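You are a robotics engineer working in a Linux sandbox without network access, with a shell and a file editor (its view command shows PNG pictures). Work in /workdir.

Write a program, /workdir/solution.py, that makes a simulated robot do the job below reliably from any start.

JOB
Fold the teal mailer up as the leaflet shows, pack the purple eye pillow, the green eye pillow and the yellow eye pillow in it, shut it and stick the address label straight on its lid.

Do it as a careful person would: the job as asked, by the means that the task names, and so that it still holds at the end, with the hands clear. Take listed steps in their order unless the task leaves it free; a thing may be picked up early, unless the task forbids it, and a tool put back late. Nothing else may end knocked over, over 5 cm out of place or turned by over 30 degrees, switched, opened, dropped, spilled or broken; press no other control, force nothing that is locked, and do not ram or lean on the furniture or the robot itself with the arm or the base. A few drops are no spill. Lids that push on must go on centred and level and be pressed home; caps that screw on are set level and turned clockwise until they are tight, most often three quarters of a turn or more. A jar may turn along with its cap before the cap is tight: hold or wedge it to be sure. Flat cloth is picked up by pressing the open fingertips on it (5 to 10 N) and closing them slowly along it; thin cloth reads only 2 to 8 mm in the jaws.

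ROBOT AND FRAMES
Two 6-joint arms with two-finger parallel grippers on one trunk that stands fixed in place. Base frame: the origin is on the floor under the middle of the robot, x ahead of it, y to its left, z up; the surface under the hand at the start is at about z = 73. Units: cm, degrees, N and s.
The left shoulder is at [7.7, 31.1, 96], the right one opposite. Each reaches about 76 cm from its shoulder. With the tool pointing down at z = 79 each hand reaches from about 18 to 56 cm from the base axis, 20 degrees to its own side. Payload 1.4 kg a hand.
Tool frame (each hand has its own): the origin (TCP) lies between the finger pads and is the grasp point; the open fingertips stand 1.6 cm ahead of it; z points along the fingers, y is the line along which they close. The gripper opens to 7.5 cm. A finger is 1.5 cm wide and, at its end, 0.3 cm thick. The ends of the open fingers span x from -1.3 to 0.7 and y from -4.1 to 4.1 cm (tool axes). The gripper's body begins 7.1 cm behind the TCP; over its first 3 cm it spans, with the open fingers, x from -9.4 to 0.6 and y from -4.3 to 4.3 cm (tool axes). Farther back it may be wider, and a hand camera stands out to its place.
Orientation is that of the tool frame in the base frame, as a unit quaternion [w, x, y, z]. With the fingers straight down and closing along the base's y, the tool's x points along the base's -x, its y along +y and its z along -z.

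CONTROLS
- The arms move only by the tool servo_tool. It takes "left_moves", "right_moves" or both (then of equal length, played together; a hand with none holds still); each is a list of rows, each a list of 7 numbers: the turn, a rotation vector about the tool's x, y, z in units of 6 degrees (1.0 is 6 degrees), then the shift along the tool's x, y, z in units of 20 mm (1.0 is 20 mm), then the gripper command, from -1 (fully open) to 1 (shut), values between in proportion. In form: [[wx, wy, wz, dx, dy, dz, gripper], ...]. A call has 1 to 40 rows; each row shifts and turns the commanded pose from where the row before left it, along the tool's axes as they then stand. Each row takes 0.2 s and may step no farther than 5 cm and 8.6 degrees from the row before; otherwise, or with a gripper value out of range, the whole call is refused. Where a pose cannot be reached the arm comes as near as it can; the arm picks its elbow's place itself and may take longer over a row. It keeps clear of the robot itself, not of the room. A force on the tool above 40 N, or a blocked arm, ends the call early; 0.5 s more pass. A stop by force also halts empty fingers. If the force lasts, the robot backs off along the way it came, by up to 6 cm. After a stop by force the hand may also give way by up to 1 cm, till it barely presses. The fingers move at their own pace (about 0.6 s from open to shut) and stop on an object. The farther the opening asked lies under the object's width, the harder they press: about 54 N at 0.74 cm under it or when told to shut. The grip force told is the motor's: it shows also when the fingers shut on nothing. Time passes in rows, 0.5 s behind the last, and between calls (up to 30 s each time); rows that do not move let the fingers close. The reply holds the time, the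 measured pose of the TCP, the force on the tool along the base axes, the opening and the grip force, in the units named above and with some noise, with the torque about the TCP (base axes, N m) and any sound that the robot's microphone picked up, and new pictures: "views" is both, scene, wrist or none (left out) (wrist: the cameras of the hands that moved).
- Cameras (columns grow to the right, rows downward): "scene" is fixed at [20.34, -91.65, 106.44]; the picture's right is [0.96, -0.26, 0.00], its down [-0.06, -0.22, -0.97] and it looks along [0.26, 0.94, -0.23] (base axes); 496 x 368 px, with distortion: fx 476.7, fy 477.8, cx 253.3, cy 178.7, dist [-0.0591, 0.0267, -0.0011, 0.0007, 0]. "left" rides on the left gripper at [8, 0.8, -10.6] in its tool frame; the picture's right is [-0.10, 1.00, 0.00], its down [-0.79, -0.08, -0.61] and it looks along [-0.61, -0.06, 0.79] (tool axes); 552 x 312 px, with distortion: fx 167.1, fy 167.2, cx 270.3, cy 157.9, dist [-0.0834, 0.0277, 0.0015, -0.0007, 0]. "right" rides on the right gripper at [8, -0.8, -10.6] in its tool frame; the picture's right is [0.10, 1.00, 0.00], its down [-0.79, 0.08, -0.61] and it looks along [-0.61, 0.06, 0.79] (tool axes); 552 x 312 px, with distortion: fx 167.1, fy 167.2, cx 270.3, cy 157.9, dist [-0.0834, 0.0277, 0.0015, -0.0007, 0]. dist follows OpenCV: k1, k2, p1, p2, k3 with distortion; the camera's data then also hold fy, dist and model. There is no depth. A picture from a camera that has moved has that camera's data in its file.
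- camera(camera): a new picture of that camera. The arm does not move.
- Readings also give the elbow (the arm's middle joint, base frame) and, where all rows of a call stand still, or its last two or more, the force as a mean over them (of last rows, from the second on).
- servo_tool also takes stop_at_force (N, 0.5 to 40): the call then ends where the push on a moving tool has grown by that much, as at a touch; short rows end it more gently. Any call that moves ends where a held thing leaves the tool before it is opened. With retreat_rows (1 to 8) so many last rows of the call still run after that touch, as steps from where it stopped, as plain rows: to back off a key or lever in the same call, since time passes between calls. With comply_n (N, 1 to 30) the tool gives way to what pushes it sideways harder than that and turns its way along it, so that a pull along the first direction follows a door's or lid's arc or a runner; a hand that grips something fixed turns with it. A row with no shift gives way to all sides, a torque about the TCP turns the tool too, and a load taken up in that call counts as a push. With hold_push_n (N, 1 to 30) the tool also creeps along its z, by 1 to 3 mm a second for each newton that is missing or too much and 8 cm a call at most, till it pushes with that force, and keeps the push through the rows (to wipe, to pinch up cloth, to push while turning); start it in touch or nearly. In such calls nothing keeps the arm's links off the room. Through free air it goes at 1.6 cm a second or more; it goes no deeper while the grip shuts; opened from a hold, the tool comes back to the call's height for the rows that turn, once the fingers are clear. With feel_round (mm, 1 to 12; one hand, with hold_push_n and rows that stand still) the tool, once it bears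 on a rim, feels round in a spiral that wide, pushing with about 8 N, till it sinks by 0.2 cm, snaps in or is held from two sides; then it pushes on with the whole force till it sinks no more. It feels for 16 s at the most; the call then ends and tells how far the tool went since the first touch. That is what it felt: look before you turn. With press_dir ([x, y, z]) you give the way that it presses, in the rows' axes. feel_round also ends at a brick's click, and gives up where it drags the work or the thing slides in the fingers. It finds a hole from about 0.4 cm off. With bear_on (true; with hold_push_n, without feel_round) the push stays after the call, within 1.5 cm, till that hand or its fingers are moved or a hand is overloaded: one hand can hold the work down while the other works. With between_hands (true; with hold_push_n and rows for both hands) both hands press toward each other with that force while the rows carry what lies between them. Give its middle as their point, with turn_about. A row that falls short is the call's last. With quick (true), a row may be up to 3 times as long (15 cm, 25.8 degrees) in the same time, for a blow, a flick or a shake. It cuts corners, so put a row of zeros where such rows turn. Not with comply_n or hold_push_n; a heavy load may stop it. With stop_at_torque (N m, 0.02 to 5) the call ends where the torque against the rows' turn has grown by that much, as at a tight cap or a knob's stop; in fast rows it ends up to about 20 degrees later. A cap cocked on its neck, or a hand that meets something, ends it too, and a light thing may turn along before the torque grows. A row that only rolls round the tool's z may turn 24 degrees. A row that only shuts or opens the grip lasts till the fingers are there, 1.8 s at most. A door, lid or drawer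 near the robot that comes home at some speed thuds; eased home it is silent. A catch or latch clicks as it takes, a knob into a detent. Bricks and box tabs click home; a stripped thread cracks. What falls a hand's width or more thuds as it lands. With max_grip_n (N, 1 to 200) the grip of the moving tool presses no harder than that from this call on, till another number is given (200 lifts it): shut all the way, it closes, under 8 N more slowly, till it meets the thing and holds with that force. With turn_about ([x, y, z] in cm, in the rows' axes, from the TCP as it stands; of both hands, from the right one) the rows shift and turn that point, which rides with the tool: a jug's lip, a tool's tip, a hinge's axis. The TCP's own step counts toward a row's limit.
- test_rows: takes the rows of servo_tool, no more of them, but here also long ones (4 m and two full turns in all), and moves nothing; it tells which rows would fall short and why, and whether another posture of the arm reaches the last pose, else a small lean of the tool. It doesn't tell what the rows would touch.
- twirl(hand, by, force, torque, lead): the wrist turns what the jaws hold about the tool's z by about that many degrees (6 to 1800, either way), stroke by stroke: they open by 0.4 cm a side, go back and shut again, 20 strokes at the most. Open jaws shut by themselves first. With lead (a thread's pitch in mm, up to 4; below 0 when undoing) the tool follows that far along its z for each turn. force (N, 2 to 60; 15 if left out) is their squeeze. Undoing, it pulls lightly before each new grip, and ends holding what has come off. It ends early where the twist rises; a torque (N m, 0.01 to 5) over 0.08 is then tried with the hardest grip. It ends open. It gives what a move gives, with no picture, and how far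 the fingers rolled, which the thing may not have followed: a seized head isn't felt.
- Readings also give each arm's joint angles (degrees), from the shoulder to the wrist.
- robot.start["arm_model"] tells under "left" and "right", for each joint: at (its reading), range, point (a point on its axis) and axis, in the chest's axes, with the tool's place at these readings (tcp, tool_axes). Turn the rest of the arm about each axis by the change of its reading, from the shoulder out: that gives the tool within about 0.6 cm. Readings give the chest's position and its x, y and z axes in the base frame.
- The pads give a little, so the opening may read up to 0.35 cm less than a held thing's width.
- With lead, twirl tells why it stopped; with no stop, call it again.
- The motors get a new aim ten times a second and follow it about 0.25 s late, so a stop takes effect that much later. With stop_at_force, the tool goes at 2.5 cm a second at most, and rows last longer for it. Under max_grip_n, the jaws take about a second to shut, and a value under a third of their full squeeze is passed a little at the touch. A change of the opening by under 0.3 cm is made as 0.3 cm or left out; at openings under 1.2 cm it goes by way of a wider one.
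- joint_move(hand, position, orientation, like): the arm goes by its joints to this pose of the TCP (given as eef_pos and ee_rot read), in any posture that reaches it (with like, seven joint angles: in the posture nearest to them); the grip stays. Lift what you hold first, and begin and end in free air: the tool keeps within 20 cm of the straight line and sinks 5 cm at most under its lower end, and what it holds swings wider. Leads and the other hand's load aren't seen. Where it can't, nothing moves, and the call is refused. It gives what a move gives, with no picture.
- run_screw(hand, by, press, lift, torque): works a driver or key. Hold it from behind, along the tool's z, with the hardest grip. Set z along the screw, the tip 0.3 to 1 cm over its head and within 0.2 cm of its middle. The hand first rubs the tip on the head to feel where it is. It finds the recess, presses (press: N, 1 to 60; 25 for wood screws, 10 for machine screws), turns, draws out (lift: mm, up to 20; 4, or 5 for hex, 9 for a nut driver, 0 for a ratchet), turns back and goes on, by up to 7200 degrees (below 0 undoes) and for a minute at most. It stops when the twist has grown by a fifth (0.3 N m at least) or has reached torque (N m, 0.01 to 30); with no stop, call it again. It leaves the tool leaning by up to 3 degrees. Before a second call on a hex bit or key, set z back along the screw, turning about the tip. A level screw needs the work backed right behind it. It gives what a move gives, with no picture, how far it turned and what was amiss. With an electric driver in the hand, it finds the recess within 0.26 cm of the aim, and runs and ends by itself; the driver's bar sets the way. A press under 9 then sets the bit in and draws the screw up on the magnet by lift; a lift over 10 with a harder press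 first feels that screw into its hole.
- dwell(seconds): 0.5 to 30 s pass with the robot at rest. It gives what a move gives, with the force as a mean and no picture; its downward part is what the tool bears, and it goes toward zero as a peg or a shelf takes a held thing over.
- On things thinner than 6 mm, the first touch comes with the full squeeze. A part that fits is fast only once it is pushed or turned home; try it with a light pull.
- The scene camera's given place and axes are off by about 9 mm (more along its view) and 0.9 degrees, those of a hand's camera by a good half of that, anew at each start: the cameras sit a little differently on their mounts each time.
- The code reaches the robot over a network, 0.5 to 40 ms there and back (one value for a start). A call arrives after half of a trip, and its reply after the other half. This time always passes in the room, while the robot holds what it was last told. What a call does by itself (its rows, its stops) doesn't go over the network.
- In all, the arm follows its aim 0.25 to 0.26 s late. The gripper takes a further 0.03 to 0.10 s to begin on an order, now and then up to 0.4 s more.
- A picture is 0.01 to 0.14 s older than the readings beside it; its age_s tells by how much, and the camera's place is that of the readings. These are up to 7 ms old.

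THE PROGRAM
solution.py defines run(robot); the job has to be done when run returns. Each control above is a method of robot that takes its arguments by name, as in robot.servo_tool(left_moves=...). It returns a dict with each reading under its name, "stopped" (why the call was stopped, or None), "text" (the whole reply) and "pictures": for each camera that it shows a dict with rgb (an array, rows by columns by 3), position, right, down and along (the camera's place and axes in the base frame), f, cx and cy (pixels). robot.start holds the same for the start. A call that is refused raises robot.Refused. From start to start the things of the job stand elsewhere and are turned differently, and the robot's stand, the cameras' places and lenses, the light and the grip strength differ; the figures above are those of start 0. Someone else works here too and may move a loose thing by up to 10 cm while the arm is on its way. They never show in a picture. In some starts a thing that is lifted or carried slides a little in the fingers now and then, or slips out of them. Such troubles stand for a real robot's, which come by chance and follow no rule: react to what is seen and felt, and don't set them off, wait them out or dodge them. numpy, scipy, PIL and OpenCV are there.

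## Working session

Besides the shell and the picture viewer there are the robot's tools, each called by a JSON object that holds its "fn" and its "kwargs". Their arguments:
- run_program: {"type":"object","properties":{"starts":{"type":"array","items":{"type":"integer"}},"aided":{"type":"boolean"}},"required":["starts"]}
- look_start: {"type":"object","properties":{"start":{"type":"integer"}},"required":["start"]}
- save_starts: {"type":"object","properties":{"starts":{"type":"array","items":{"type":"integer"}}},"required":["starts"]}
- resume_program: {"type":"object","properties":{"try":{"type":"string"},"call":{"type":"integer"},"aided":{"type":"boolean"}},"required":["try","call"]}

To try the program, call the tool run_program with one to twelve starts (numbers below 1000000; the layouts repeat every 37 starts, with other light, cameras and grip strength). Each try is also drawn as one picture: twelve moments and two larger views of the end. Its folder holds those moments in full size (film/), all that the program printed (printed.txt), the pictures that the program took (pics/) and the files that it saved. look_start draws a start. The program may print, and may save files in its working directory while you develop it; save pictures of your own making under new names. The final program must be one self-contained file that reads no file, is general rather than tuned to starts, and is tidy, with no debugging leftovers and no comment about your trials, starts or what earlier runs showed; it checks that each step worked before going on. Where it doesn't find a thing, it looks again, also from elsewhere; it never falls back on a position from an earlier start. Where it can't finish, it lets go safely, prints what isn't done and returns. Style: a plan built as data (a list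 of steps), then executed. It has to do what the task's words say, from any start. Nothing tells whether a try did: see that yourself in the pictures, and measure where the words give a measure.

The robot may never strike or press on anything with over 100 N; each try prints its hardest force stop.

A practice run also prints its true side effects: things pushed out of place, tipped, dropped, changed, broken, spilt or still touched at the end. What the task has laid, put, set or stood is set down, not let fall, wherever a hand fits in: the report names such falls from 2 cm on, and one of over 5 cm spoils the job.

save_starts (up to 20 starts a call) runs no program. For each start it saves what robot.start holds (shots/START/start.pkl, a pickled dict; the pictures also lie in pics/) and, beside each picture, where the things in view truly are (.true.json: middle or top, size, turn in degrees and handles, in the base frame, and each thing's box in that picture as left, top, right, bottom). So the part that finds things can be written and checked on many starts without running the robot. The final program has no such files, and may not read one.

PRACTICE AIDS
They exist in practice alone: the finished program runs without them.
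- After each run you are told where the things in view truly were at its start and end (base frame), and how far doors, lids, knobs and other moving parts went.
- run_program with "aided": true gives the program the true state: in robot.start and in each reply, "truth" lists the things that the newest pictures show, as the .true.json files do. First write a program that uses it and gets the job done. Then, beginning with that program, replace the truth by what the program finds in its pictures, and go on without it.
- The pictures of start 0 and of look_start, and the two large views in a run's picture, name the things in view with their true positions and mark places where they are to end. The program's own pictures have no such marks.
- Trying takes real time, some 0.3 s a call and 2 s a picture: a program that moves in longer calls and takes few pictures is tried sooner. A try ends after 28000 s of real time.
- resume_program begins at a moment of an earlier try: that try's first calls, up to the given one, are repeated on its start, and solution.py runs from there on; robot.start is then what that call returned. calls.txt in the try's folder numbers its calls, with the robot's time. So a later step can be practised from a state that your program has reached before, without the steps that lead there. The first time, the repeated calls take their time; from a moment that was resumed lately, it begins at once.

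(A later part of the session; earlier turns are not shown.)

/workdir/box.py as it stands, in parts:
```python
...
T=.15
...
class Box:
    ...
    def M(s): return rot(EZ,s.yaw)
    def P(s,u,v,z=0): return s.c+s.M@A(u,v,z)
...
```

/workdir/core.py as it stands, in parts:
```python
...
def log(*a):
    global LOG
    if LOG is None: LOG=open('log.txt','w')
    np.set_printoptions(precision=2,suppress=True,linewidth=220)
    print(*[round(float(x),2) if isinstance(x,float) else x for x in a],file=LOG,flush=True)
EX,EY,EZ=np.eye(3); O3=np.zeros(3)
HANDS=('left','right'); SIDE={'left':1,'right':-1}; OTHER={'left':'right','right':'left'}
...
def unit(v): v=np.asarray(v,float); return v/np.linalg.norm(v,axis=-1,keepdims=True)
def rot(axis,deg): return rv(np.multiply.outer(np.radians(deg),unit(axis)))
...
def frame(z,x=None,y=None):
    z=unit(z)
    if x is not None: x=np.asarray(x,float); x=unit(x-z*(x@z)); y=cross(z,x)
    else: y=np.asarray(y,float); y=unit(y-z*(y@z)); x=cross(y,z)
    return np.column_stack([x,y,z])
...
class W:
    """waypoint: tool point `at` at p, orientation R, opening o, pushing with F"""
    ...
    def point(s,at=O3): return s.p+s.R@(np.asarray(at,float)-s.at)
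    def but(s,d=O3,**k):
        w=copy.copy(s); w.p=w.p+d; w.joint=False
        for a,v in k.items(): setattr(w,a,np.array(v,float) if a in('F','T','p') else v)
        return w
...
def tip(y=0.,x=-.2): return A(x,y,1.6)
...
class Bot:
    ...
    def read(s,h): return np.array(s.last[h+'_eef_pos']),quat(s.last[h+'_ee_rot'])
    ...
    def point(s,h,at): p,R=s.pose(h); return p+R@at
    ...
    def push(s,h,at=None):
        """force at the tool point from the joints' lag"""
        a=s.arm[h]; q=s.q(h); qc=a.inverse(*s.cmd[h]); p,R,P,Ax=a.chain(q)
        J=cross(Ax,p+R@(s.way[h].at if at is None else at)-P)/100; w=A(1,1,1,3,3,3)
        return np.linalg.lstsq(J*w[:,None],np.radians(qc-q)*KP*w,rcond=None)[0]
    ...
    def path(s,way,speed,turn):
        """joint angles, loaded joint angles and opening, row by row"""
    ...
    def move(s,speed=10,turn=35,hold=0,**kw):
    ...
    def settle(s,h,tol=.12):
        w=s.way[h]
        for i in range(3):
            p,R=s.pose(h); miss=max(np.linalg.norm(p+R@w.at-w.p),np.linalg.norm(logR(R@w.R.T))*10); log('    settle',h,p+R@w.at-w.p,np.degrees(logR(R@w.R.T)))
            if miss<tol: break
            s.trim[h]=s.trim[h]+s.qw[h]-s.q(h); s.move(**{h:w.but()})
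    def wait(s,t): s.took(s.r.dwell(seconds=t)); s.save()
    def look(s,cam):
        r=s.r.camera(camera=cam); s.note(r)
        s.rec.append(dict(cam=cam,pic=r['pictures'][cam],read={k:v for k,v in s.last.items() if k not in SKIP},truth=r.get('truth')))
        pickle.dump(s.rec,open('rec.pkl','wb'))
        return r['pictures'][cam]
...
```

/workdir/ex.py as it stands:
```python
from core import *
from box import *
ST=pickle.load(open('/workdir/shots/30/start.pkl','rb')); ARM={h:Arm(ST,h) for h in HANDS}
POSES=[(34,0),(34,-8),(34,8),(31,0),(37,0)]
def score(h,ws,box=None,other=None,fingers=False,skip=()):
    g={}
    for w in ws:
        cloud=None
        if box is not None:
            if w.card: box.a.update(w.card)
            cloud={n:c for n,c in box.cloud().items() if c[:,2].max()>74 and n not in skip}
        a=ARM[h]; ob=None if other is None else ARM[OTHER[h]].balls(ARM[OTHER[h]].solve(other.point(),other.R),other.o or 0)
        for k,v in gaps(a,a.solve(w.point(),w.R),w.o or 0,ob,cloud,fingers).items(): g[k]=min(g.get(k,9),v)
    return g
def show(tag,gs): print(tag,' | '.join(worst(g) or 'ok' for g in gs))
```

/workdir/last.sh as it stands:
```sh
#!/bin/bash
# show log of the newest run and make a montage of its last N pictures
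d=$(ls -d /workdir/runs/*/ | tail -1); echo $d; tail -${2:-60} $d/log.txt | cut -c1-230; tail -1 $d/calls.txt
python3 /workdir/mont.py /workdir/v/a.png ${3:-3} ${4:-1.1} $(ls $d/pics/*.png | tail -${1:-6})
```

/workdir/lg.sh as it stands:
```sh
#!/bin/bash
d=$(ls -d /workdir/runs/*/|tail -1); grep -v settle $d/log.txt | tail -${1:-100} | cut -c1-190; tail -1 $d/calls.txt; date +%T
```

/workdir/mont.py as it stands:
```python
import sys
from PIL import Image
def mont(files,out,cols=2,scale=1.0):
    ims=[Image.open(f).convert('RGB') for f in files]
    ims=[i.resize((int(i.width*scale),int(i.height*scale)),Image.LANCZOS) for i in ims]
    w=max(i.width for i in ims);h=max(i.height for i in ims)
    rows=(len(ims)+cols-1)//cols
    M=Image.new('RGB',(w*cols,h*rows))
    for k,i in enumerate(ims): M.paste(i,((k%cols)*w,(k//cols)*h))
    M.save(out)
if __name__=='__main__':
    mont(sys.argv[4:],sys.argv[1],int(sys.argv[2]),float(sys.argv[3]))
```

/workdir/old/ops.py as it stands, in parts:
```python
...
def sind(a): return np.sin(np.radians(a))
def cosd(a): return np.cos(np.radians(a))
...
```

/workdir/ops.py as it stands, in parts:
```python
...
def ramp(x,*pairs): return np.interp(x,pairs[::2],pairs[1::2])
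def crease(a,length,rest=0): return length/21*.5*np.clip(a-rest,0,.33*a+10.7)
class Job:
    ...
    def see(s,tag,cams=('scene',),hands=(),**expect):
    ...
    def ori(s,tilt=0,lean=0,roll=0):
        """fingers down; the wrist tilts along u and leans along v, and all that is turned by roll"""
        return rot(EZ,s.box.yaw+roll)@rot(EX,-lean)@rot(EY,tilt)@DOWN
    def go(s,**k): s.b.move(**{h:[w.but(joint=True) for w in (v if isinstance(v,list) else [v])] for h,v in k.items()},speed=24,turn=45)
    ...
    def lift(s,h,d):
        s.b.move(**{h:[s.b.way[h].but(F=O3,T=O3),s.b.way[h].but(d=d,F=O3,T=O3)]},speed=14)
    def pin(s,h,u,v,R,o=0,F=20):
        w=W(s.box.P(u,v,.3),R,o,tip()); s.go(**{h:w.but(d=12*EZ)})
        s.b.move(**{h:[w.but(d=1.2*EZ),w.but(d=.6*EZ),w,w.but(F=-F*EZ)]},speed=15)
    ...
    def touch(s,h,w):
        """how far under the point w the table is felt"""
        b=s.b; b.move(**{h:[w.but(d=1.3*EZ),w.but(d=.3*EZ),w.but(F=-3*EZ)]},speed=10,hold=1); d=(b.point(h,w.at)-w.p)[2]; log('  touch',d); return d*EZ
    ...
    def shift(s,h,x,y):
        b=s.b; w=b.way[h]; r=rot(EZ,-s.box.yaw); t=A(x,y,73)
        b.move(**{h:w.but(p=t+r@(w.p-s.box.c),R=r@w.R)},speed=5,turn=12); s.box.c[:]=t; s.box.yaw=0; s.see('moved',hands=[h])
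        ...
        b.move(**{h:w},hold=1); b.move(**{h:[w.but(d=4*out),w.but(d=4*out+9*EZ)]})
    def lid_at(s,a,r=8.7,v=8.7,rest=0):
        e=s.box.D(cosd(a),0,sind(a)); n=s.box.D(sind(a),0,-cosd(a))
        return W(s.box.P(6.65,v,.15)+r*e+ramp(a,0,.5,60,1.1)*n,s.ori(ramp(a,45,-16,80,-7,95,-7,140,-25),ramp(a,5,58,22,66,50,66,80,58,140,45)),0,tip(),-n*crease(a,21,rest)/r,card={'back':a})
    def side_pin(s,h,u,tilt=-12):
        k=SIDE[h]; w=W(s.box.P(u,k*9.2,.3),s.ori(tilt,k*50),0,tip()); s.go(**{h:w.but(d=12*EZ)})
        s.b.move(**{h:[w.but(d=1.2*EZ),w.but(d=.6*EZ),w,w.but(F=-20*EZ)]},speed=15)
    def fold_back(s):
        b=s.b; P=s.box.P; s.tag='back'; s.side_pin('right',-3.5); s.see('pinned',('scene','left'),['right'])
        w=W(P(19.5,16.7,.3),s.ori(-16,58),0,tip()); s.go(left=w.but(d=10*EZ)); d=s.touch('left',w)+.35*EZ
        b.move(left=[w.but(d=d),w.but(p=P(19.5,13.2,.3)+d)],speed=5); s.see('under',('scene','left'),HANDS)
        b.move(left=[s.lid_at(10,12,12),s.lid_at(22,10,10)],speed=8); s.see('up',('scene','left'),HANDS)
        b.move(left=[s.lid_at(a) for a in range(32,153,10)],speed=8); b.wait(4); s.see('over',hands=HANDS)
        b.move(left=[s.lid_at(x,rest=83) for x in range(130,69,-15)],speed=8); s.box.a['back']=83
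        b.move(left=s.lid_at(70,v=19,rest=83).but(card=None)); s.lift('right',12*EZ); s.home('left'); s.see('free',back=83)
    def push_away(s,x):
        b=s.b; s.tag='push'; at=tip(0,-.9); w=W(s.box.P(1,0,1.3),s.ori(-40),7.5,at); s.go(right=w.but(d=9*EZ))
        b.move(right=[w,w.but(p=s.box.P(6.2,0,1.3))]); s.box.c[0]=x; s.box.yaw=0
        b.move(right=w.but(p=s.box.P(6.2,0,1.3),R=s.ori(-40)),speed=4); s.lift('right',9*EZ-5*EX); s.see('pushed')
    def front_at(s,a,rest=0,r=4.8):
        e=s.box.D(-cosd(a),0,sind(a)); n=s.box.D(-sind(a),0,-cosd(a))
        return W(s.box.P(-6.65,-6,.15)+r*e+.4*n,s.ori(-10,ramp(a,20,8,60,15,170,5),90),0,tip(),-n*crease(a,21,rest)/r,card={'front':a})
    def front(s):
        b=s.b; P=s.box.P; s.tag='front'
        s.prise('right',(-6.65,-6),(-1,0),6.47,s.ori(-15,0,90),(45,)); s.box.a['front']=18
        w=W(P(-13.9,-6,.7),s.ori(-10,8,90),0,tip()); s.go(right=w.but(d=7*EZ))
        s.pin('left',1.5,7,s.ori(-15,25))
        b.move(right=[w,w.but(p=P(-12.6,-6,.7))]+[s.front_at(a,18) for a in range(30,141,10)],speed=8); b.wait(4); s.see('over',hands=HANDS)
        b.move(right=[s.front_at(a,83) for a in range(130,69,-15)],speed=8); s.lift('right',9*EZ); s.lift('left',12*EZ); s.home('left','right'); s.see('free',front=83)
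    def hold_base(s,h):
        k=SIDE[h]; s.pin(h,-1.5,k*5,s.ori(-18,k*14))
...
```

```bash
cd /workdir && cp ops.py old/ops4.py && python3 - <<'E'
s=open('ops.py').read()
a=s.index("    def lid_at("); b=s.index("    def side_pin(")
s=s[:a]+'''    def lid_at(s,a,rest=0,o=3,out=0):
        D=s.box.D; e=D(cosd(a),0,sind(a)); n=lambda a:D(sind(a),0,-cosd(a)); r=ramp(a,3,12.5,10,11,25,9)
        z=D(ramp(a,10,-.2,40,-.25,70,-.33,90,-.33,115,-.12,145,-.2),1,ramp(a,10,.4,25,.3,60,.3,90,.35,115,.35,145,.5))
        return W(s.box.P(6.65,ramp(a,3,10,10,8.7),.15)+r*e+.35*n(a)+out*unit(z),frame(-z,y=n(a-ramp(a,3,-8,10,0,90,0,115,15))),o,tip(o/2+.15),-n(a)*crease(a,21,rest)/r,card={'back':a})
'''+s[b:]
a=s.index("    def fold_back("); b=s.index("    def hold_base(")
s=s[:a]+'''    def fold_back(s):
        b=s.b; P=s.box.P; s.tag='back'; s.side_pin('right',-3.5)
        w=s.lid_at(3).but(p=P(19.5,16.7,.3),F=O3,card=None); s.go(left=w.but(d=10*EZ)); b.move(left=w.but(d=.3*EZ)); b.settle('left')
        b.move(left=[w.but(p=P(19.5,13.2,.6))],speed=5); s.see('under',('scene','left'),HANDS)
        b.move(left=[s.lid_at(a) for a in(3,10,25)],speed=6); s.see('up',('scene','left'),HANDS)
        b.move(left=[s.lid_at(a) for a in range(32,153,10)],speed=8); b.wait(4); s.see('over',hands=HANDS)
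        b.move(left=[s.lid_at(x,rest=83) for x in (130,115,100,82)],speed=8); s.lift('right',12*EZ); s.see('free',back=83)
    def carry(s,x,y):
        b=s.b; b.move(left=s.lid_at(s.box.a['back'],90,0),hold=3,max_grip_n=200); s.see('held',hands=['left']); s.shift('left',x,y); a=s.box.a['back']
        b.move(left=[s.lid_at(a,90),s.lid_at(a,90,out=9)]); s.see('set')
    def front_at(s,a,rest=0,push=0,o=7.5):
        e=s.box.D(-cosd(a),0,sind(a)); n=s.box.D(-sind(a),0,-cosd(a)); r=ramp(a,12,6.47,45,4.8)
        return W(s.box.P(-6.65,-6,.15)+r*e+ramp(a,12,0,45,.3)*n,s.ori(-10,ramp(a,0,10,60,15,170,5),90),o,tip(o/2,ramp(a,0,.3,45,-.2)),-n*crease(a,21,rest)/r-e*push,card={'front':a})
    def front(s):
        b=s.b; P=s.box.P; s.tag='front'
        w=s.front_at(0).but(p=P(-13.6,-6,0),card=None); s.go(right=w.but(d=9*EZ))
        s.pin('left',1.5,7,s.ori(-15,25)); d=s.touch('right',w)
        b.move(right=[w.but(d=d,F=-EZ),s.front_at(0,push=7).but(d=d-.15*EZ)],hold=1); s.see('pushing',hands=HANDS)
        b.move(right=[s.front_at(a,push=7) for a in(4,8,12)],speed=2); s.see('lifted',hands=HANDS)
        b.move(right=[s.front_at(a,push=ramp(a,12,7,35,0)) for a in range(20,141,10)],speed=8); b.wait(4); s.see('over',hands=HANDS)
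        b.move(right=[s.front_at(a,83) for a in range(130,69,-15)],speed=8); s.lift('right',9*EZ); s.see('free',front=83)
'''+s[b:]
open('ops.py','w').write(s)
E
cat > solution.py <<'E'
import sys; sys.path.insert(0,'/workdir')
from ops import *
def run(robot):
    j=Job(robot); b=j.b; D=j.box.D; P=j.box.P
    j.fold_back(); j.carry(40.5,0); j.front()
E
python3 mock.py 30 032 38
```

```text
back left [56. 18. 74.] {} pillow2:finger=-0.4
under left [56. 12. 73.] {'back': 3} pillow2:plate=-0.1
up left [43. 10. 82.] {'back': 92} wingL:plate=-0.1
up left [42. 10. 82.] {'back': 102} wingL:plate=-0.4
up left [40. 10. 82.] {'back': 112} wingL:plate=-0.1
over left [42. 10. 82.] {'back': 100} wingL:plate=-0.5
free left [45. 10. 82.] {'back': 83} wingL:plate=-0.0
held left [49.  9. 82.] {'back': 83} wingL:plate=-1.3
front left [42.  7. 74.] {} wingL:plate=-1.4 lid:plate=-0.1
front left [42.  7. 74.] {} wingL:plate=-1.2 lid:plate=-0.2
front left [42.  7. 73.] {} wingL:plate=-1.3 lid:plate=-0.2
dry run: 22 calls 58 s
```

```bash
cd /workdir && sed -i "s/s.pin('left',1.5,7,s.ori(-15,25)); d=/s.pin('left',0.5,6,s.ori(-22,25)); d=/" ops.py && python3 mock.py 30 032 38 | tail -4
```

```text
over left [42. 10. 82.] {'back': 100} wingL:plate=-0.5
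free left [45. 10. 82.] {'back': 83} wingL:plate=-0.0
held left [49.  9. 82.] {'back': 83} wingL:plate=-1.3
dry run: 22 calls 58 s
```

{"fn": "resume_program", "kwargs": {"try": "032_start30", "call": 38, "aided": true}}

```text
start 30: the program ran to its end; ended at 125 s after 39 calls; force stops 0; side effects: order box is still touched; picture: runs/038_start30/film.png
truly, at the start (base frame, cm): teal mailer middle [36.7, -0.6, 73.1], turned -88.0 degrees; eye pillow middle [27.8, 32.5, 73.9], turned 168.0 degrees; teal mailer inside top [37.1, -0.6, 73.3], turned -88.0 degrees; eye pillow middle [40.8, 34.3, 73.9], turned -74.0 degrees; eye pillow middle [60.6, 27.5, 73.9], turned 162.0 degrees; address label middle [46.6, -32.0, 80.5], turned -115.0 degrees; foam insert middle [36.7, 53.5, 75.3], turned -89.0 degrees; teal mailer front wall middle [26.8, -1.0, 73.1], turned to 0.0 degrees (shut 90.0, open 0.0); teal mailer right front ear middle [27.5, -14.5, 73.1], turned to -0.0 degrees (shut 90.0, open 0.0); gift tray middle [36.7, 72.0, 75.1], turned -90.0 degrees; teal mailer right outer wall middle [37.3, -14.7, 73.1], turned to 0.0 degrees (shut 90.0, open 0.0); teal mailer left front ear middle [26.3, 12.4, 73.1], turned to -0.0 degrees (shut 90.0, open 0.0); teal mailer right wall top middle [37.4, -18.3, 73.1], turned to 0.0 degrees (shut 90.0, open 0.0); teal mailer left outer wall middle [36.1, 13.5, 73.1], turned to 0.0 degrees (shut 90.0, open 0.0); teal mailer back wall middle [46.6, -0.2, 73.1], turned to -0.0 degrees (shut 90.0, open 0.0); teal mailer right inner wall middle [37.6, -21.8, 73.1], turned to 0.0 degrees (shut 90.0, open 0.0)
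truly, at the end (base frame, cm): teal mailer middle [37.6, 2.2, 73.1], turned -93.0 degrees; eye pillow middle [27.8, 32.5, 73.9], turned 168.0 degrees; teal mailer inside top [38.0, 2.2, 73.3], turned -93.0 degrees; eye pillow middle [40.8, 34.3, 73.9], turned -74.0 degrees; eye pillow middle [61.4, 22.6, 73.9], turned 165.0 degrees; address label middle [46.6, -32.0, 80.5], turned -115.0 degrees; teal mailer left outer wall middle [38.3, 16.3, 73.2], turned to 0.4 degrees (shut 90.0, open 0.0); teal mailer left wall top middle [38.4, 19.8, 73.2], turned to -0.1 degrees (shut 90.0, open 0.0); teal mailer left front ear middle [28.5, 16.1, 73.2], turned to 0.1 degrees (shut 90.0, open 0.0); teal mailer front wall middle [27.7, 2.7, 73.2], turned to 0.2 degrees (shut 90.0, open 0.0); teal mailer left back ear middle [48.0, 15.2, 73.3], turned to 0.1 degrees (shut 90.0, open 0.0); teal mailer back wall middle [47.5, 1.7, 73.3], turned to 3.2 degrees (shut 90.0, open 0.0); teal mailer left inner wall middle [38.6, 23.4, 73.2], turned to -0.1 degrees (shut 90.0, open 0.0); teal mailer right front ear middle [27.1, -10.8, 73.2], turned to 1.1 degrees (shut 90.0, open 0.0); teal mailer right outer wall middle [36.9, -11.9, 73.2], turned to 0.0 degrees (shut 90.0, open 0.0); teal mailer right wall top middle [36.7, -15.5, 73.2], turned to 0.9 degrees (shut 90.0, open 0.0)
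truly, parts that move: teal mailer front wall turns from 90 (shut) to 0 (open) degrees: 0 at the start, 0 to 1.1 on the way, 0.2 at the end; teal mailer right front ear turns from 90 (shut) to 0 (open) degrees: -0 at the start, -0 to 1.6 on the way, 1.1 at the end; teal mailer right outer wall turns from 90 (shut) to 0 (open) degrees: 0 at the start, 0 to 2 on the way, 0 at the end; teal mailer left front ear turns from 90 (shut) to 0 (open) degrees: -0 at the start, -0 to 0.1 on the way, 0.1 at the end; teal mailer right wall top turns from 90 (shut) to 0 (open) degrees: 0 at the start, 0 to 1.1 on the way, 0.9 at the end; teal mailer left outer wall turns from 90 (shut) to 0 (open) degrees: 0 at the start, 0 to 0.7 on the way, 0.4 at the end; teal mailer back wall turns from 90 (shut) to 0 (open) degrees: -0 at the start, -0.1 to 14.3 on the way, 3.2 at the end; teal mailer right inner wall turns from 90 (shut) to 0 (open) degrees: 0 at the start, 0 to 29.1 on the way, 28.7 at the end
```

```bash
cd /workdir && ./last.sh 12 60 4 0.8
```

```text
/workdir/runs/038_start30/
resumed True
    settle left [0.08 0.23 0.28] [-0.12 -0.18  0.18]
    settle left [ 0.18 -0.04  0.26] [-0.21 -0.62 -0.08]
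    settle left [ 0.22 -0.    0.29] [-0.22 -0.65  0.07]
[under] t=75.3 n=2 [36.8, 1.8, 73.1] -90.0 0 llwg=19 riw=29 rwt=1
     left err [ 0.07 -0.06  0.23] [-0.6  0.  -0.2] push [ 0.  -1.3 -2. ] o 2.99 0.1 q [-2. 70. 71. 13. 23. 16.]
     right err [-0.34 -0.19 -0.5 ] [-1.   1.5 -0.7] push [  0.3   0.8 -19.8] o 0.0 41.8 q [ 18.  40. 141. -34.  52.  33.]
[up] t=77.7 n=4 [37.2, 1.5, 73.4] -93.0 2 bw=8 llwg=29 l=1 rfe=2 riw=29 row=2 rwt=1
     left err [ 0.8   0.95 -1.27] [ 2.3 -0.   2.7] push [-2.1 -2.4  2.2] o 3.04 1.7 q [  2.  57. 101. -24.  26.  22.]
     right err [-0.24 -0.12 -0.45] [-0.7  1.6 -0.7] push [  0.2   0.4 -19.5] o 0.0 42.4 q [ 18.  40. 141. -33.  52.  34.]
[over] t=88.1 n=5 [36.6, 1.8, 73.1] -90.0 0 fw=1 rfe=1 riw=29
     left err [-2.28  0.43 -2.1 ] [2.2 6.6 0.2] push [ 0.9 -1.7 -2.7] o 3.01 0.0 q [ 12.  33. 156. -39.  35. -94.]
     right err [-0.48 -0.11 -0.47] [-0.4  2.1 -0.4] push [  0.3   0.4 -19.6] o 0.0 42.7 q [ 18.  40. 141. -33.  51.  34.]
[free] t=93.8 n=6 [36.6, 1.8, 73.2] -90.0 0 bw=14 llwg=32 rfe=1 riw=29
[held] t=97.1 n=7 [36.9, 1.9, 74.6] -91.0 12 bw=14 fw=1 llwg=28 l=-2 rfe=1 riw=29
     left err [-0.38 -0.03 -0.64] [0.4 1.2 0. ] push [ 0.2 -0.2 -0.6] o 0.0 41.3 q [ 3. 65. 87. -7. 26. 25.]
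[moved] t=98.5 n=8 [37.6, 2.2, 74.7] -94.0 14 bw=14 fw=1 llwg=22 rfe=1 riw=29
     left err [-0.5  -0.24 -0.72] [ 0.5  1.6 -0.2] push [ 0.7 -0.9 -1. ] o 0.0 41.4 q [ 5. 70. 76. -6. 27. 30.]
[set] t=100.4 n=9 [37.6, 2.2, 74.8] -94.0 14 fw=1 llwg=24 rfe=1 riw=29
  touch -0.02
[pushing] t=112.7 n=10 [37.5, 2.2, 73.1] -93.0 0 bw=3 fw=1 rfe=1
     left err [-0.74  0.32 -0.45] [1.  1.2 0.3] push [  0.8  -0.9 -21.6] o 0.0 43.1 q [ 26.  31. 134. -17.  78.  33.]
     right err [ 0.47 -0.27  0.08] [-1.  -0.9 -0.2] push [ 6.6  0.1 -1.5] o 7.5 3.4 q [ 58.  31. 121.  13.  97. -33.]
[lifted] t=114.5 n=11 [37.6, 2.2, 73.1] -93.0 0 bw=3 rfe=1
     left err [-0.72  0.3  -0.44] [1.  1.2 0.3] push [  0.7  -0.9 -21.5] o 0.0 43.3 q [ 26.  31. 134. -17.  78.  33.]
     right err [3.62 0.61 0.72] [ 0.9 -7.5 -1.3] push [ 0.6 -0.5  1.5] o 7.43 0.2 q [ 57.  28. 121.  10. 102. -36.]
[over] t=122.2 n=12 [37.6, 2.2, 73.1] -93.0 0 bw=3
     left err [-0.72  0.3  -0.45] [0.9 1.2 0.2] push [  0.7  -0.9 -21.5] o 0.0 43.0 q [ 26.  31. 134. -17.  78.  33.]
     right err [ 2.19 -0.07 -0.44] [-0.  -4.2 -0.4] push [-0.  -0.1 -0.3] o 7.43 0.1 q [ 43.  37. 102.  24.  93. -48.]
[free] t=125.3 n=13 [37.6, 2.2, 73.1] -93.0 0 bw=3 rfe=1
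77 125.3 s camera
```

View /workdir/v/a.png

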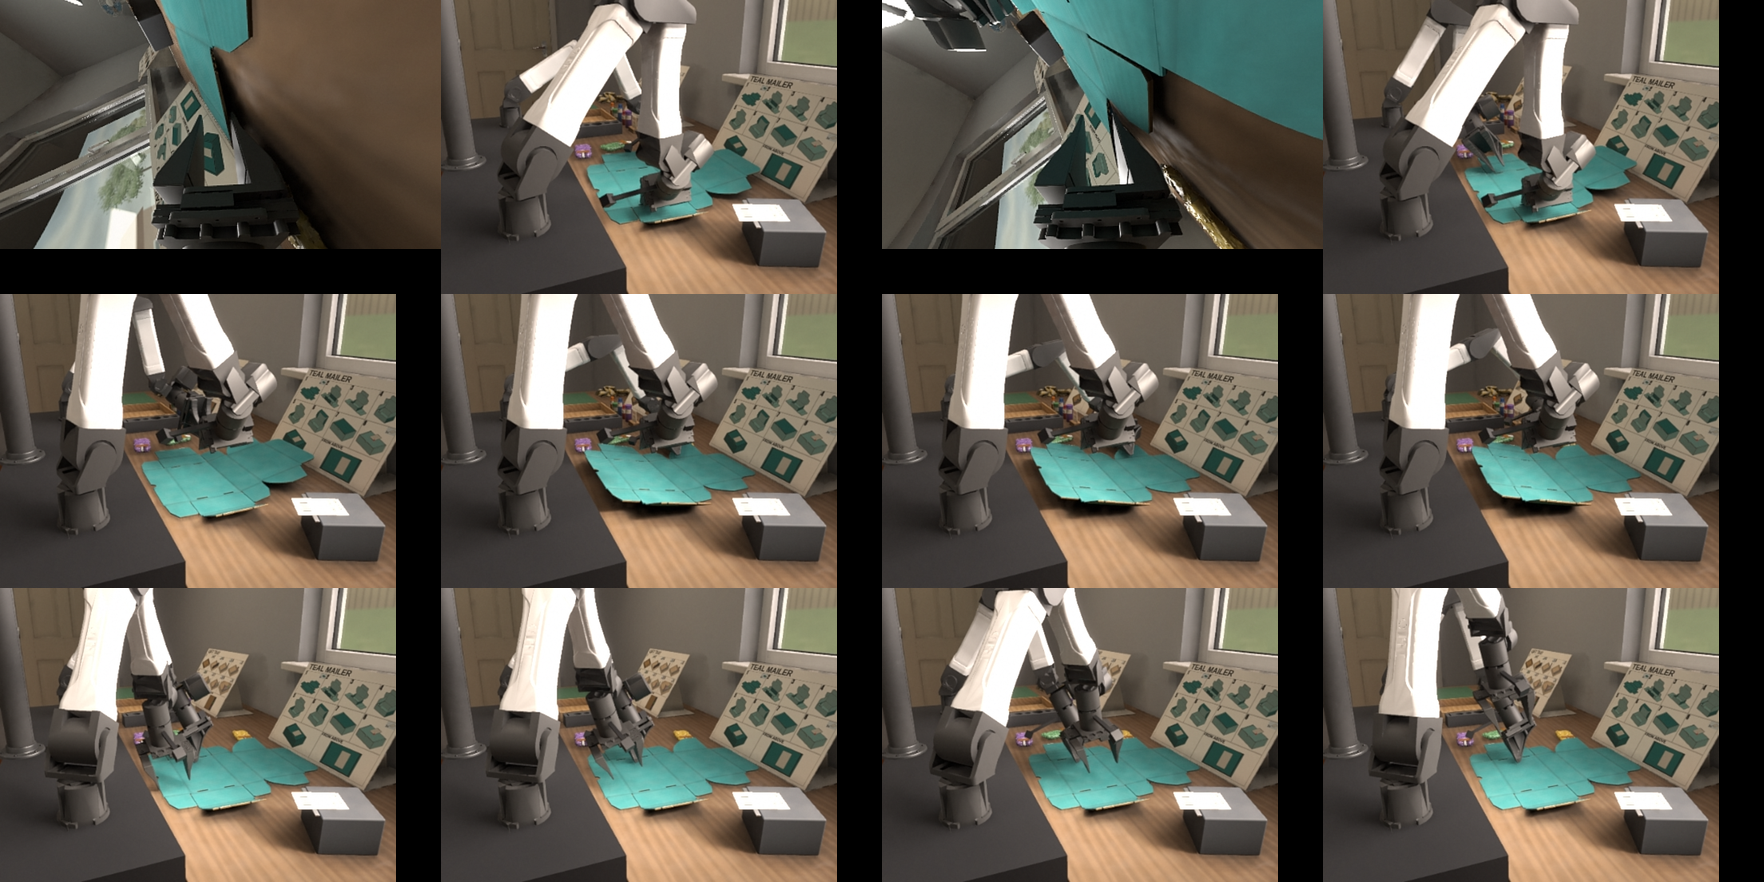

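```bash
cd /workdir && sed -n 64,72p runs/038_start30/calls.txt | cut -c1-80; cat > solution.py <<'E'
import sys; sys.path.insert(0,'/workdir')
from ops import *
def trial(s,tilt,lean,F,down=1,steps=(.3,.7,1.5),speed=1,v=-6):
    b=s.b; P=s.box.P; U=s.box.D(1,0); x=.5 if tilt<-1 else -.2
    w=W(P(-13.5,v,0),s.ori(tilt,lean,90),7.5,tip(3.75,x)); b.move(right=w.but(d=1.5*EZ)); b.settle('right'); d=s.touch('right',w)
    e=w.but(p=P(-13.12,v,0)+d,F=F*U); out=[]
    def rep():
        b.look('scene'); out.append('%s %s %.1f |'%(s.box.M.T@(b.point('right',w.at)-e.p).round(2),b.push('right').round(1),b.truth['front wall']['now']))
    np.set_printoptions(precision=2,suppress=True)
    b.move(right=[w.but(d=d,F=-down*EZ),e.but(F=F*U-down*EZ)],hold=2); rep()
    for z in steps: b.move(right=e.but(d=z*EZ+U*z*z/13),speed=speed); rep()
    log(tilt,lean,F,speed); log('   ',*out[:2]); log('   ',*out[2:])
    b.move(right=[b.way['right'].but(F=O3),w.but(d=1.5*EZ-U)])
def run(robot):
    j=Job(robot); b=j.b
    for c in[(0,0,3),(0,0,5),(0,8,3),(0,-6,4),(-10,0,3),(0,20,3),(0,3,8)]: trial(j,*c)
E
cat > /tmp/e4.py <<'E'
import sys; sys.path.insert(0,'/workdir')
from ex import *
POS=[(32,-8),(32,6),(35,0),(38,-8),(38,6)]
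def way(bx,a,r,psi,toe,lag=0):
    Ra=rot(-EY,a); e=Ra@EX; up=Ra@EZ; d=EY*cosd(toe)+up*sind(toe); n=EY*sind(toe)-up*cosd(toe)
    R=rot(-EY,lag)@frame(-(d*cosd(psi)+e*sind(psi)),y=n)
    return W(bx.P(6.65,9.7,.15)+r*e+.6*d,R,.6,tip(),card={'back':a,'wingL':toe})
for a in(0,20,45,70,90,115,140):
    res=[]
    for psi in range(-30,50,5):
      for toe in range(-30,50,5):
        g={}
        for x,y in POS:
            bx=Box((x,y),0); w=way(bx,a,11.5,psi,toe)
            for k,val in score('left',[w],None).items(): g[k]=min(g.get(k,9),val)
        res.append((psi,toe,min(g.values())))
    r=np.array(res); print(a)
    for toe in range(-20,45,10):
        ok=r[(r[:,1]==toe)&(r[:,2]>0)]
        if len(ok): print('   toe',toe,'psi',ok[:,0].min(),ok[:,0].max(),end=';')
    print()
E
python3 /tmp/e4.py
```

```text
64 104.7 s servo_tool
65 106.7 s servo_tool
66 109.4 s servo_tool
67 111.3 s servo_tool
68 112.7 s servo_tool
69 112.7 s camera
70 114.5 s servo_tool
71 114.5 s camera
72 117.7 s servo_tool
0
   toe 40 psi -30.0 -5.0;
20
   toe 20 psi -10.0 0.0;   toe 30 psi -20.0 5.0;   toe 40 psi -30.0 10.0;
45
   toe 10 psi 0.0 10.0;   toe 20 psi -5.0 25.0;   toe 30 psi -15.0 30.0;   toe 40 psi -20.0 35.0;
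70
   toe 0 psi 20.0 40.0;   toe 10 psi 5.0 45.0;   toe 20 psi 0.0 45.0;   toe 30 psi 0.0 45.0;   toe 40 psi 0.0 45.0;
90
   toe -20 psi 40.0 45.0;   toe -10 psi 30.0 45.0;   toe 0 psi 15.0 45.0;   toe 10 psi 10.0 45.0;   toe 20 psi 10.0 45.0;   toe 30 psi 10.0 45.0;   toe 40 psi 15.0 45.0;
115
   toe -20 psi 40.0 45.0;   toe -10 psi 30.0 45.0;   toe 0 psi 20.0 45.0;   toe 10 psi 20.0 45.0;   toe 20 psi 40.0 45.0;
140
```

{"fn": "resume_program", "kwargs": {"try": "038_start30", "call": 66, "aided": true}}

```text
start 30: the program ran to its end; ended at 172 s after 82 calls; force stops 0; side effects: order box is still touched; picture: runs/039_start30/film.png
truly, at the start (base frame, cm): teal mailer middle [36.7, -0.6, 73.1], turned -88.0 degrees; eye pillow middle [27.8, 32.5, 73.9], turned 168.0 degrees; teal mailer inside top [37.1, -0.6, 73.3], turned -88.0 degrees; eye pillow middle [40.8, 34.3, 73.9], turned -74.0 degrees; eye pillow middle [60.6, 27.5, 73.9], turned 162.0 degrees; address label middle [46.6, -32.0, 80.5], turned -115.0 degrees; foam insert middle [36.7, 53.5, 75.3], turned -89.0 degrees; teal mailer front wall middle [26.8, -1.0, 73.1], turned to 0.0 degrees (shut 90.0, open 0.0); teal mailer right front ear middle [27.5, -14.5, 73.1], turned to -0.0 degrees (shut 90.0, open 0.0); gift tray middle [36.7, 72.0, 75.1], turned -90.0 degrees; teal mailer right outer wall middle [37.3, -14.7, 73.1], turned to 0.0 degrees (shut 90.0, open 0.0); teal mailer left front ear middle [26.3, 12.4, 73.1], turned to -0.0 degrees (shut 90.0, open 0.0); teal mailer right wall top middle [37.4, -18.3, 73.1], turned to 0.0 degrees (shut 90.0, open 0.0); teal mailer left outer wall middle [36.1, 13.5, 73.1], turned to 0.0 degrees (shut 90.0, open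 0.0); teal mailer back wall middle [46.6, -0.2, 73.1], turned to -0.0 degrees (shut 90.0, open 0.0); teal mailer right inner wall middle [37.6, -21.8, 73.1], turned to 0.0 degrees (shut 90.0, open 0.0)
truly, at the end (base frame, cm): teal mailer middle [37.7, 2.2, 73.1], turned -92.0 degrees; eye pillow middle [27.8, 32.5, 73.9], turned 168.0 degrees; teal mailer inside top [38.1, 2.2, 73.3], turned -92.0 degrees; eye pillow middle [40.8, 34.3, 73.9], turned -74.0 degrees; eye pillow middle [61.4, 22.6, 73.9], turned 165.0 degrees; address label middle [46.6, -32.0, 80.5], turned -115.0 degrees; teal mailer front wall middle [27.8, 2.6, 73.1], turned to 0.0 degrees (shut 90.0, open 0.0); teal mailer left outer wall middle [38.3, 16.3, 73.2], turned to 0.3 degrees (shut 90.0, open 0.0); teal mailer right front ear middle [27.3, -10.9, 73.2], turned to 1.1 degrees (shut 90.0, open 0.0); teal mailer left front ear middle [28.5, 16.1, 73.2], turned to 0.1 degrees (shut 90.0, open 0.0); teal mailer left back ear middle [48.0, 15.2, 73.3], turned to 0.1 degrees (shut 90.0, open 0.0); teal mailer back wall middle [47.6, 1.7, 73.3], turned to 3.1 degrees (shut 90.0, open 0.0); teal mailer right outer wall middle [37.1, -11.9, 73.1], turned to 0.0 degrees (shut 90.0, open 0.0); teal mailer right wall top middle [36.9, -15.5, 73.2], turned to 0.8 degrees (shut 90.0, open 0.0); teal mailer right inner wall middle [36.8, -18.6, 74.7], turned to 28.5 degrees (shut 90.0, open 0.0); teal mailer left lid wing middle [57.9, 13.2, 74.4], turned to 24.2 degrees (shut 90.0, open 0.0)
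truly, parts that move: teal mailer front wall turns from 90 (shut) to 0 (open) degrees: 0 at the start, 0 to 9.6 on the way, 0 at the end; teal mailer right front ear turns from 90 (shut) to 0 (open) degrees: -0 at the start, -0 to 1.6 on the way, 1.1 at the end; teal mailer right outer wall turns from 90 (shut) to 0 (open) degrees: 0 at the start, 0 to 2 on the way, 0 at the end; teal mailer left front ear turns from 90 (shut) to 0 (open) degrees: -0 at the start, -0 to 0.1 on the way, 0.1 at the end; teal mailer right wall top turns from 90 (shut) to 0 (open) degrees: 0 at the start, 0 to 1.1 on the way, 0.8 at the end; teal mailer left outer wall turns from 90 (shut) to 0 (open) degrees: 0 at the start, 0 to 0.7 on the way, 0.3 at the end; teal mailer back wall turns from 90 (shut) to 0 (open) degrees: -0 at the start, -0.1 to 14.3 on the way, 3.1 at the end; teal mailer right inner wall turns from 90 (shut) to 0 (open) degrees: 0 at the start, 0 to 29.1 on the way, 28.5 at the end
```

```bash
cd /workdir && ./lg.sh
```

```text
resumed True
  touch 0.02
0 0 3 1
    [ 0.05 -0.25 -0.04] [ 2.6 -0.1 -1.6] 1.1 | [ 0.11 -0.22  0.06] [2.6 0.1 2.6] 1.5 |
    [ 0.09 -0.23  0.3 ] [2.7 0.  3.6] 3.7 | [1.31 0.25 1.58] [ 1.  -0.1  1. ] 0.5 |
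  touch 0.01
0 0 5 1
    [ 0.18 -0.06  0.01] [ 4.8 -0.4 -0.7] 0.6 | [ 0.24 -0.1   0.28] [ 4.9 -0.2  2.5] 2.6 |
    [ 0.26 -0.08  0.59] [ 4.9 -0.2  3.1] 5.1 | [2.85 0.79 1.81] [ 0.9 -0.2  1.3] 0.4 |
  touch -0.1
0 8 3 1
    [ 0.17 -0.16  0.04] [ 3.2 -0.2 -1. ] 0.5 | [ 0.19 -0.16  0.23] [ 2.9 -0.2  3. ] 1.7 |
    [ 0.18 -0.17  0.5 ] [ 2.9 -0.2  3.8] 4.2 | [1.51 0.39 1.8 ] [ 1.1 -0.3  1.5] 0.4 |
  touch 0.76
0 -6 4 1
    [ 2.34  0.52 -0.13] [ 0.5 -0.1  0. ] 0.4 | [2.62 0.87 0.43] [ 0.2 -0.3  1.3] 0.4 |
    [2.61 0.91 0.68] [ 0.2 -0.4  2.1] 0.4 | [2.59 0.79 1.44] [ 0.4 -0.4  2.3] 0.4 |
  touch 0.1
-10 0 3 1
    [ 0.16 -0.14  0.16] [ 2.9 -0.  -1.8] 0.5 | [1.37 0.61 0.55] [ 1.2 -0.6  1.9] 0.4 |
    [1.91 0.81 0.95] [ 0.3 -0.6  2.2] 0.4 | [1.99 0.78 1.6 ] [ 0.3 -0.8  3.2] 0.4 |
  touch -0.03
0 20 3 1
    [ 0.17 -0.16  0.01] [ 3.2 -0.2 -1.1] 0.3 | [ 0.21 -0.16  0.22] [ 2.3 -0.1  3.3] 1.6 |
    [ 0.22 -0.12  0.55] [ 2.3 -0.2  3.7] 4.5 | [1.48 0.37 1.77] [ 0.1 -0.3  2.9] 0.6 |
  touch -0.14
0 3 8 1
    [ 0.48 -0.03  0.12] [ 7.4 -0.4 -1.4] 1.3 | [ 0.52 -0.05  0.32] [ 7.2 -0.2  2.3] 2.6 |
    [ 0.65 -0.11  0.49] [ 7.  -0.2  3.7] 3.8 | [ 0.78 -0.16  1.13] [ 6.9 -0.1  4.7] 9.6 |
148 172.0 s servo_tool
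20:49:43
```

```bash
cd /workdir && python3 - <<'E'
s=open('solution.py').read()
a=s.index("    for c in[")
s=s[:a]+'''    for c in[(0,12,8),(0,12,11),(0,20,10),(0,4,11),(3,12,10),(-4,12,10)]: trial(j,*c,steps=(.6,1.2,1.8),speed=2)
    trial(j,0,12,10,steps=(1,2,2.5,3,3.5,4),speed=2)
'''
s=s.replace("log('   ',*out[2:])","log('   ',*out[2:5]); log('   ',*out[5:])").replace("x=.5 if tilt<-1 else -.2","x=-.2")
open('solution.py','w').write(s)
E
```

```text
(no output)
```

{"fn": "resume_program", "kwargs": {"try": "038_start30", "call": 66, "aided": true}}

```text
start 30: the program ran to its end; ended at 181 s after 98 calls; force stops 0; side effects: order box is still touched; picture: runs/040_start30/film.png
truly, at the start (base frame, cm): teal mailer middle [36.7, -0.6, 73.1], turned -88.0 degrees; eye pillow middle [27.8, 32.5, 73.9], turned 168.0 degrees; teal mailer inside top [37.1, -0.6, 73.3], turned -88.0 degrees; eye pillow middle [40.8, 34.3, 73.9], turned -74.0 degrees; eye pillow middle [60.6, 27.5, 73.9], turned 162.0 degrees; address label middle [46.6, -32.0, 80.5], turned -115.0 degrees; foam insert middle [36.7, 53.5, 75.3], turned -89.0 degrees; teal mailer front wall middle [26.8, -1.0, 73.1], turned to 0.0 degrees (shut 90.0, open 0.0); teal mailer right front ear middle [27.5, -14.5, 73.1], turned to -0.0 degrees (shut 90.0, open 0.0); gift tray middle [36.7, 72.0, 75.1], turned -90.0 degrees; teal mailer right outer wall middle [37.3, -14.7, 73.1], turned to 0.0 degrees (shut 90.0, open 0.0); teal mailer left front ear middle [26.3, 12.4, 73.1], turned to -0.0 degrees (shut 90.0, open 0.0); teal mailer right wall top middle [37.4, -18.3, 73.1], turned to 0.0 degrees (shut 90.0, open 0.0); teal mailer left outer wall middle [36.1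, 13.5, 73.1], turned to 0.0 degrees (shut 90.0, open 0.0); teal mailer back wall middle [46.6, -0.2, 73.1], turned to -0.0 degrees (shut 90.0, open 0.0); teal mailer right inner wall middle [37.6, -21.8, 73.1], turned to 0.0 degrees (shut 90.0, open 0.0)
truly, at the end (base frame, cm): teal mailer middle [38.3, 2.2, 73.1], turned -90.0 degrees; eye pillow middle [27.8, 32.5, 73.9], turned 168.0 degrees; teal mailer inside top [38.7, 2.2, 73.3], turned -90.0 degrees; eye pillow middle [40.8, 34.3, 73.9], turned -74.0 degrees; eye pillow middle [61.4, 22.6, 73.9], turned 165.0 degrees; address label middle [46.6, -32.0, 80.5], turned -115.0 degrees; teal mailer front wall middle [28.4, 2.1, 73.2], turned to 0.6 degrees (shut 90.0, open 0.0); teal mailer left outer wall middle [38.2, 16.3, 73.2], turned to 0.3 degrees (shut 90.0, open 0.0); teal mailer right front ear middle [28.6, -11.4, 73.2], turned to 1.0 degrees (shut 90.0, open 0.0); teal mailer left wall top middle [38.1, 19.9, 73.2], turned to -0.1 degrees (shut 90.0, open 0.0); teal mailer left front ear middle [28.4, 15.6, 73.2], turned to 0.2 degrees (shut 90.0, open 0.0); teal mailer left back ear middle [47.9, 15.8, 73.3], turned to 0.1 degrees (shut 90.0, open 0.0); teal mailer back wall middle [48.2, 2.3, 73.3], turned to 3.0 degrees (shut 90.0, open 0.0); teal mailer left inner wall middle [38.1, 23.4, 73.2], turned to -0.2 degrees (shut 90.0, open 0.0); teal mailer right outer wall middle [38.4, -11.9, 73.1], turned to -0.0 degrees (shut 90.0, open 0.0); teal mailer right wall top middle [38.4, -15.5, 73.2], turned to 0.7 degrees (shut 90.0, open 0.0)
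truly, parts that move: teal mailer front wall turns from 90 (shut) to 0 (open) degrees: 0 at the start, 0 to 14.5 on the way, 0.6 at the end; teal mailer right front ear turns from 90 (shut) to 0 (open) degrees: -0 at the start, -0 to 1.2 on the way, 1 at the end; teal mailer right outer wall turns from 90 (shut) to 0 (open) degrees: 0 at the start, 0 to 0.6 on the way, -0 at the end; teal mailer left front ear turns from 90 (shut) to 0 (open) degrees: -0 at the start, -0 to 0.2 on the way, 0.2 at the end; teal mailer right wall top turns from 90 (shut) to 0 (open) degrees: 0 at the start, 0 to 0.9 on the way, 0.7 at the end; teal mailer left outer wall turns from 90 (shut) to 0 (open) degrees: 0 at the start, 0 to 0.6 on the way, 0.3 at the end; teal mailer back wall turns from 90 (shut) to 0 (open) degrees: -0 at the start, -0 to 3.3 on the way, 3 at the end; teal mailer right inner wall turns from 90 (shut) to 0 (open) degrees: 0 at the start, 0 to 0 on the way, 0 at the end
```

```bash
cd /workdir && ./lg.sh
```

```text
resumed True
  touch -0.08
0 12 8 2
    [ 0.59 -0.59  0.11] [6.6 0.  0.8] 1.3 | [ 0.75 -0.65  0.8 ] [6.  0.2 3.6] 7.4 |
    [ 0.82 -0.68  1.21] [5.8 0.2 4.9] 10.9 | [ 0.98 -0.73  1.62] [5.5 0.3 6.1] 14.5 |
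   
  touch -0.08
0 12 11 2
    [ 1.28 -0.39  0.11] [ 8.4  0.2 -1. ] 0.0 | [ 1.39 -0.42  0.55] [7.5 0.3 3.5] 3.6 |
    [4.95 0.95 2.1 ] [ 1.1 -0.   3.1] 0.3 | [5.75 1.59 3.11] [ 0.2 -0.5  2.1] 0.3 |
   
  touch -0.06
0 20 10 2
    [4.89 1.16 1.35] [ 0.3 -0.2  0.2] 0.0 | [5.02 1.1  2.14] [-0.7 -0.1  2.6] 0.0 |
    [5.1  1.17 2.8 ] [-0.6 -0.2  2.3] 0.0 | [5.23 1.17 3.44] [-0.5 -0.2  2. ] 0.0 |
   
  touch -0.12
0 4 11 2
    [1.42 0.13 0.05] [ 8.6 -0.4 -1.9] 0.0 | [1.52 0.14 0.34] [ 8.1 -0.4  3.3] 1.9 |
    [1.56 0.08 0.82] [ 8.1 -0.4  3.9] 6.6 | [6.28 1.71 2.83] [ 0.9 -0.3  0.5] 0.1 |
   
  touch -0.09
3 12 10 2
    [1.45 0.09 0.06] [ 7.7 -0.5 -1.2] 0.0 | [1.55 0.12 0.55] [ 7.  -0.4  2.8] 3.7 |
    [2.79 0.09 1.2 ] [4.4 0.1 3.9] 0.2 | [5.36 1.23 2.79] [ 0.4 -0.4  1.9] 0.2 |
   
  touch -0.03
-4 12 10 2
    [1.61 0.22 0.28] [ 7.5 -0.1 -1.8] 0.0 | [5.08 1.38 1.91] [ 0.8 -0.1  1.4] 0.0 |
    [5.42 1.66 2.52] [ 0.1 -0.5  2.2] 0.0 | [5.65 1.77 3.14] [-0.1 -0.7  2.4] 0.0 |
   
  touch -0.09
0 12 10 2
    [ 1.55 -0.13  0.11] [ 7.3 -0.1 -0.8] 0.0 | [4.59 0.78 1.87] [ 1.3 -0.   2.5] 0.6 |
    [5.52 1.39 3.21] [ 0.2 -0.4  1.8] 0.6 | [5.65 1.37 3.64] [ 0.2 -0.5  2.1] 0.6 | [5.97 1.36 4.18] [-0.  -0.4  2.1] 0.6 |
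    [6.3  1.28 4.75] [-0.1 -0.3  1.8] 0.6 | [6.56 1.31 5.16] [-0.2 -0.3  2.2] 0.6 |
164 181.2 s servo_tool
20:52:27
```

```bash
cd /workdir && cat > /tmp/e4.py <<'E'
import sys; sys.path.insert(0,'/workdir')
from ex import *
def way(bx,j,k,a,r,psi,toe,deep=.6):
    Ra=rot(-EY*j,a); e=Ra@EX*j; up=Ra@EZ; d=k*EY*cosd(toe)+up*sind(toe); n=k*EY*sind(toe)-up*cosd(toe)
    R=frame(-(d*cosd(psi)+e*sind(psi)),y=n*k)
    return W(bx.P(j*6.65,k*10.5,.15)+r*e+deep*d,R,.6,tip())
POS=[(40.5,-6),(40.5,6),(38,0)]
for a in(0,15,30,45,60,75,90):
    res=[]
    for psi in range(-40,60,5):
      for toe in range(-20,70,10):
        g={}
        for x,y in POS:
            bx=Box((x,y),0); w=way(bx,-1,-1,a,4,psi,toe)
            for k,val in score('right',[w],None).items(): g[k]=min(g.get(k,9),val)
        res.append((psi,toe,min(g.values())))
    r=np.array(res); print(a,end=' ')
    for toe in range(-20,70,10):
        ok=r[(r[:,1]==toe)&(r[:,2]>0)]
        if len(ok): print(' toe',toe,'psi',ok[:,0].min(),ok[:,0].max(),end=';')
    print()
E
python3 /tmp/e4.py
```

```text
0  toe 40 psi -15.0 -10.0; toe 50 psi -25.0 -10.0; toe 60 psi -30.0 -10.0;
15  toe 40 psi 0.0 0.0; toe 50 psi -10.0 5.0; toe 60 psi -20.0 10.0;
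30  toe 40 psi 5.0 20.0; toe 50 psi 0.0 25.0; toe 60 psi -10.0 30.0;
45  toe 20 psi 30.0 45.0; toe 30 psi 20.0 50.0; toe 40 psi 15.0 50.0; toe 50 psi 5.0 50.0; toe 60 psi 0.0 55.0;
60  toe 0 psi 45.0 45.0; toe 10 psi 40.0 55.0; toe 20 psi 30.0 55.0; toe 30 psi 25.0 55.0; toe 40 psi 20.0 55.0; toe 50 psi 15.0 55.0; toe 60 psi 10.0 55.0;
75  toe 10 psi 35.0 55.0; toe 20 psi 30.0 55.0; toe 30 psi 30.0 55.0; toe 40 psi 25.0 55.0; toe 50 psi 25.0 55.0; toe 60 psi 30.0 55.0;
90  toe 10 psi 35.0 55.0; toe 20 psi 35.0 55.0; toe 30 psi 35.0 55.0; toe 40 psi 35.0 55.0; toe 50 psi 40.0 55.0; toe 60 psi 45.0 55.0;
```

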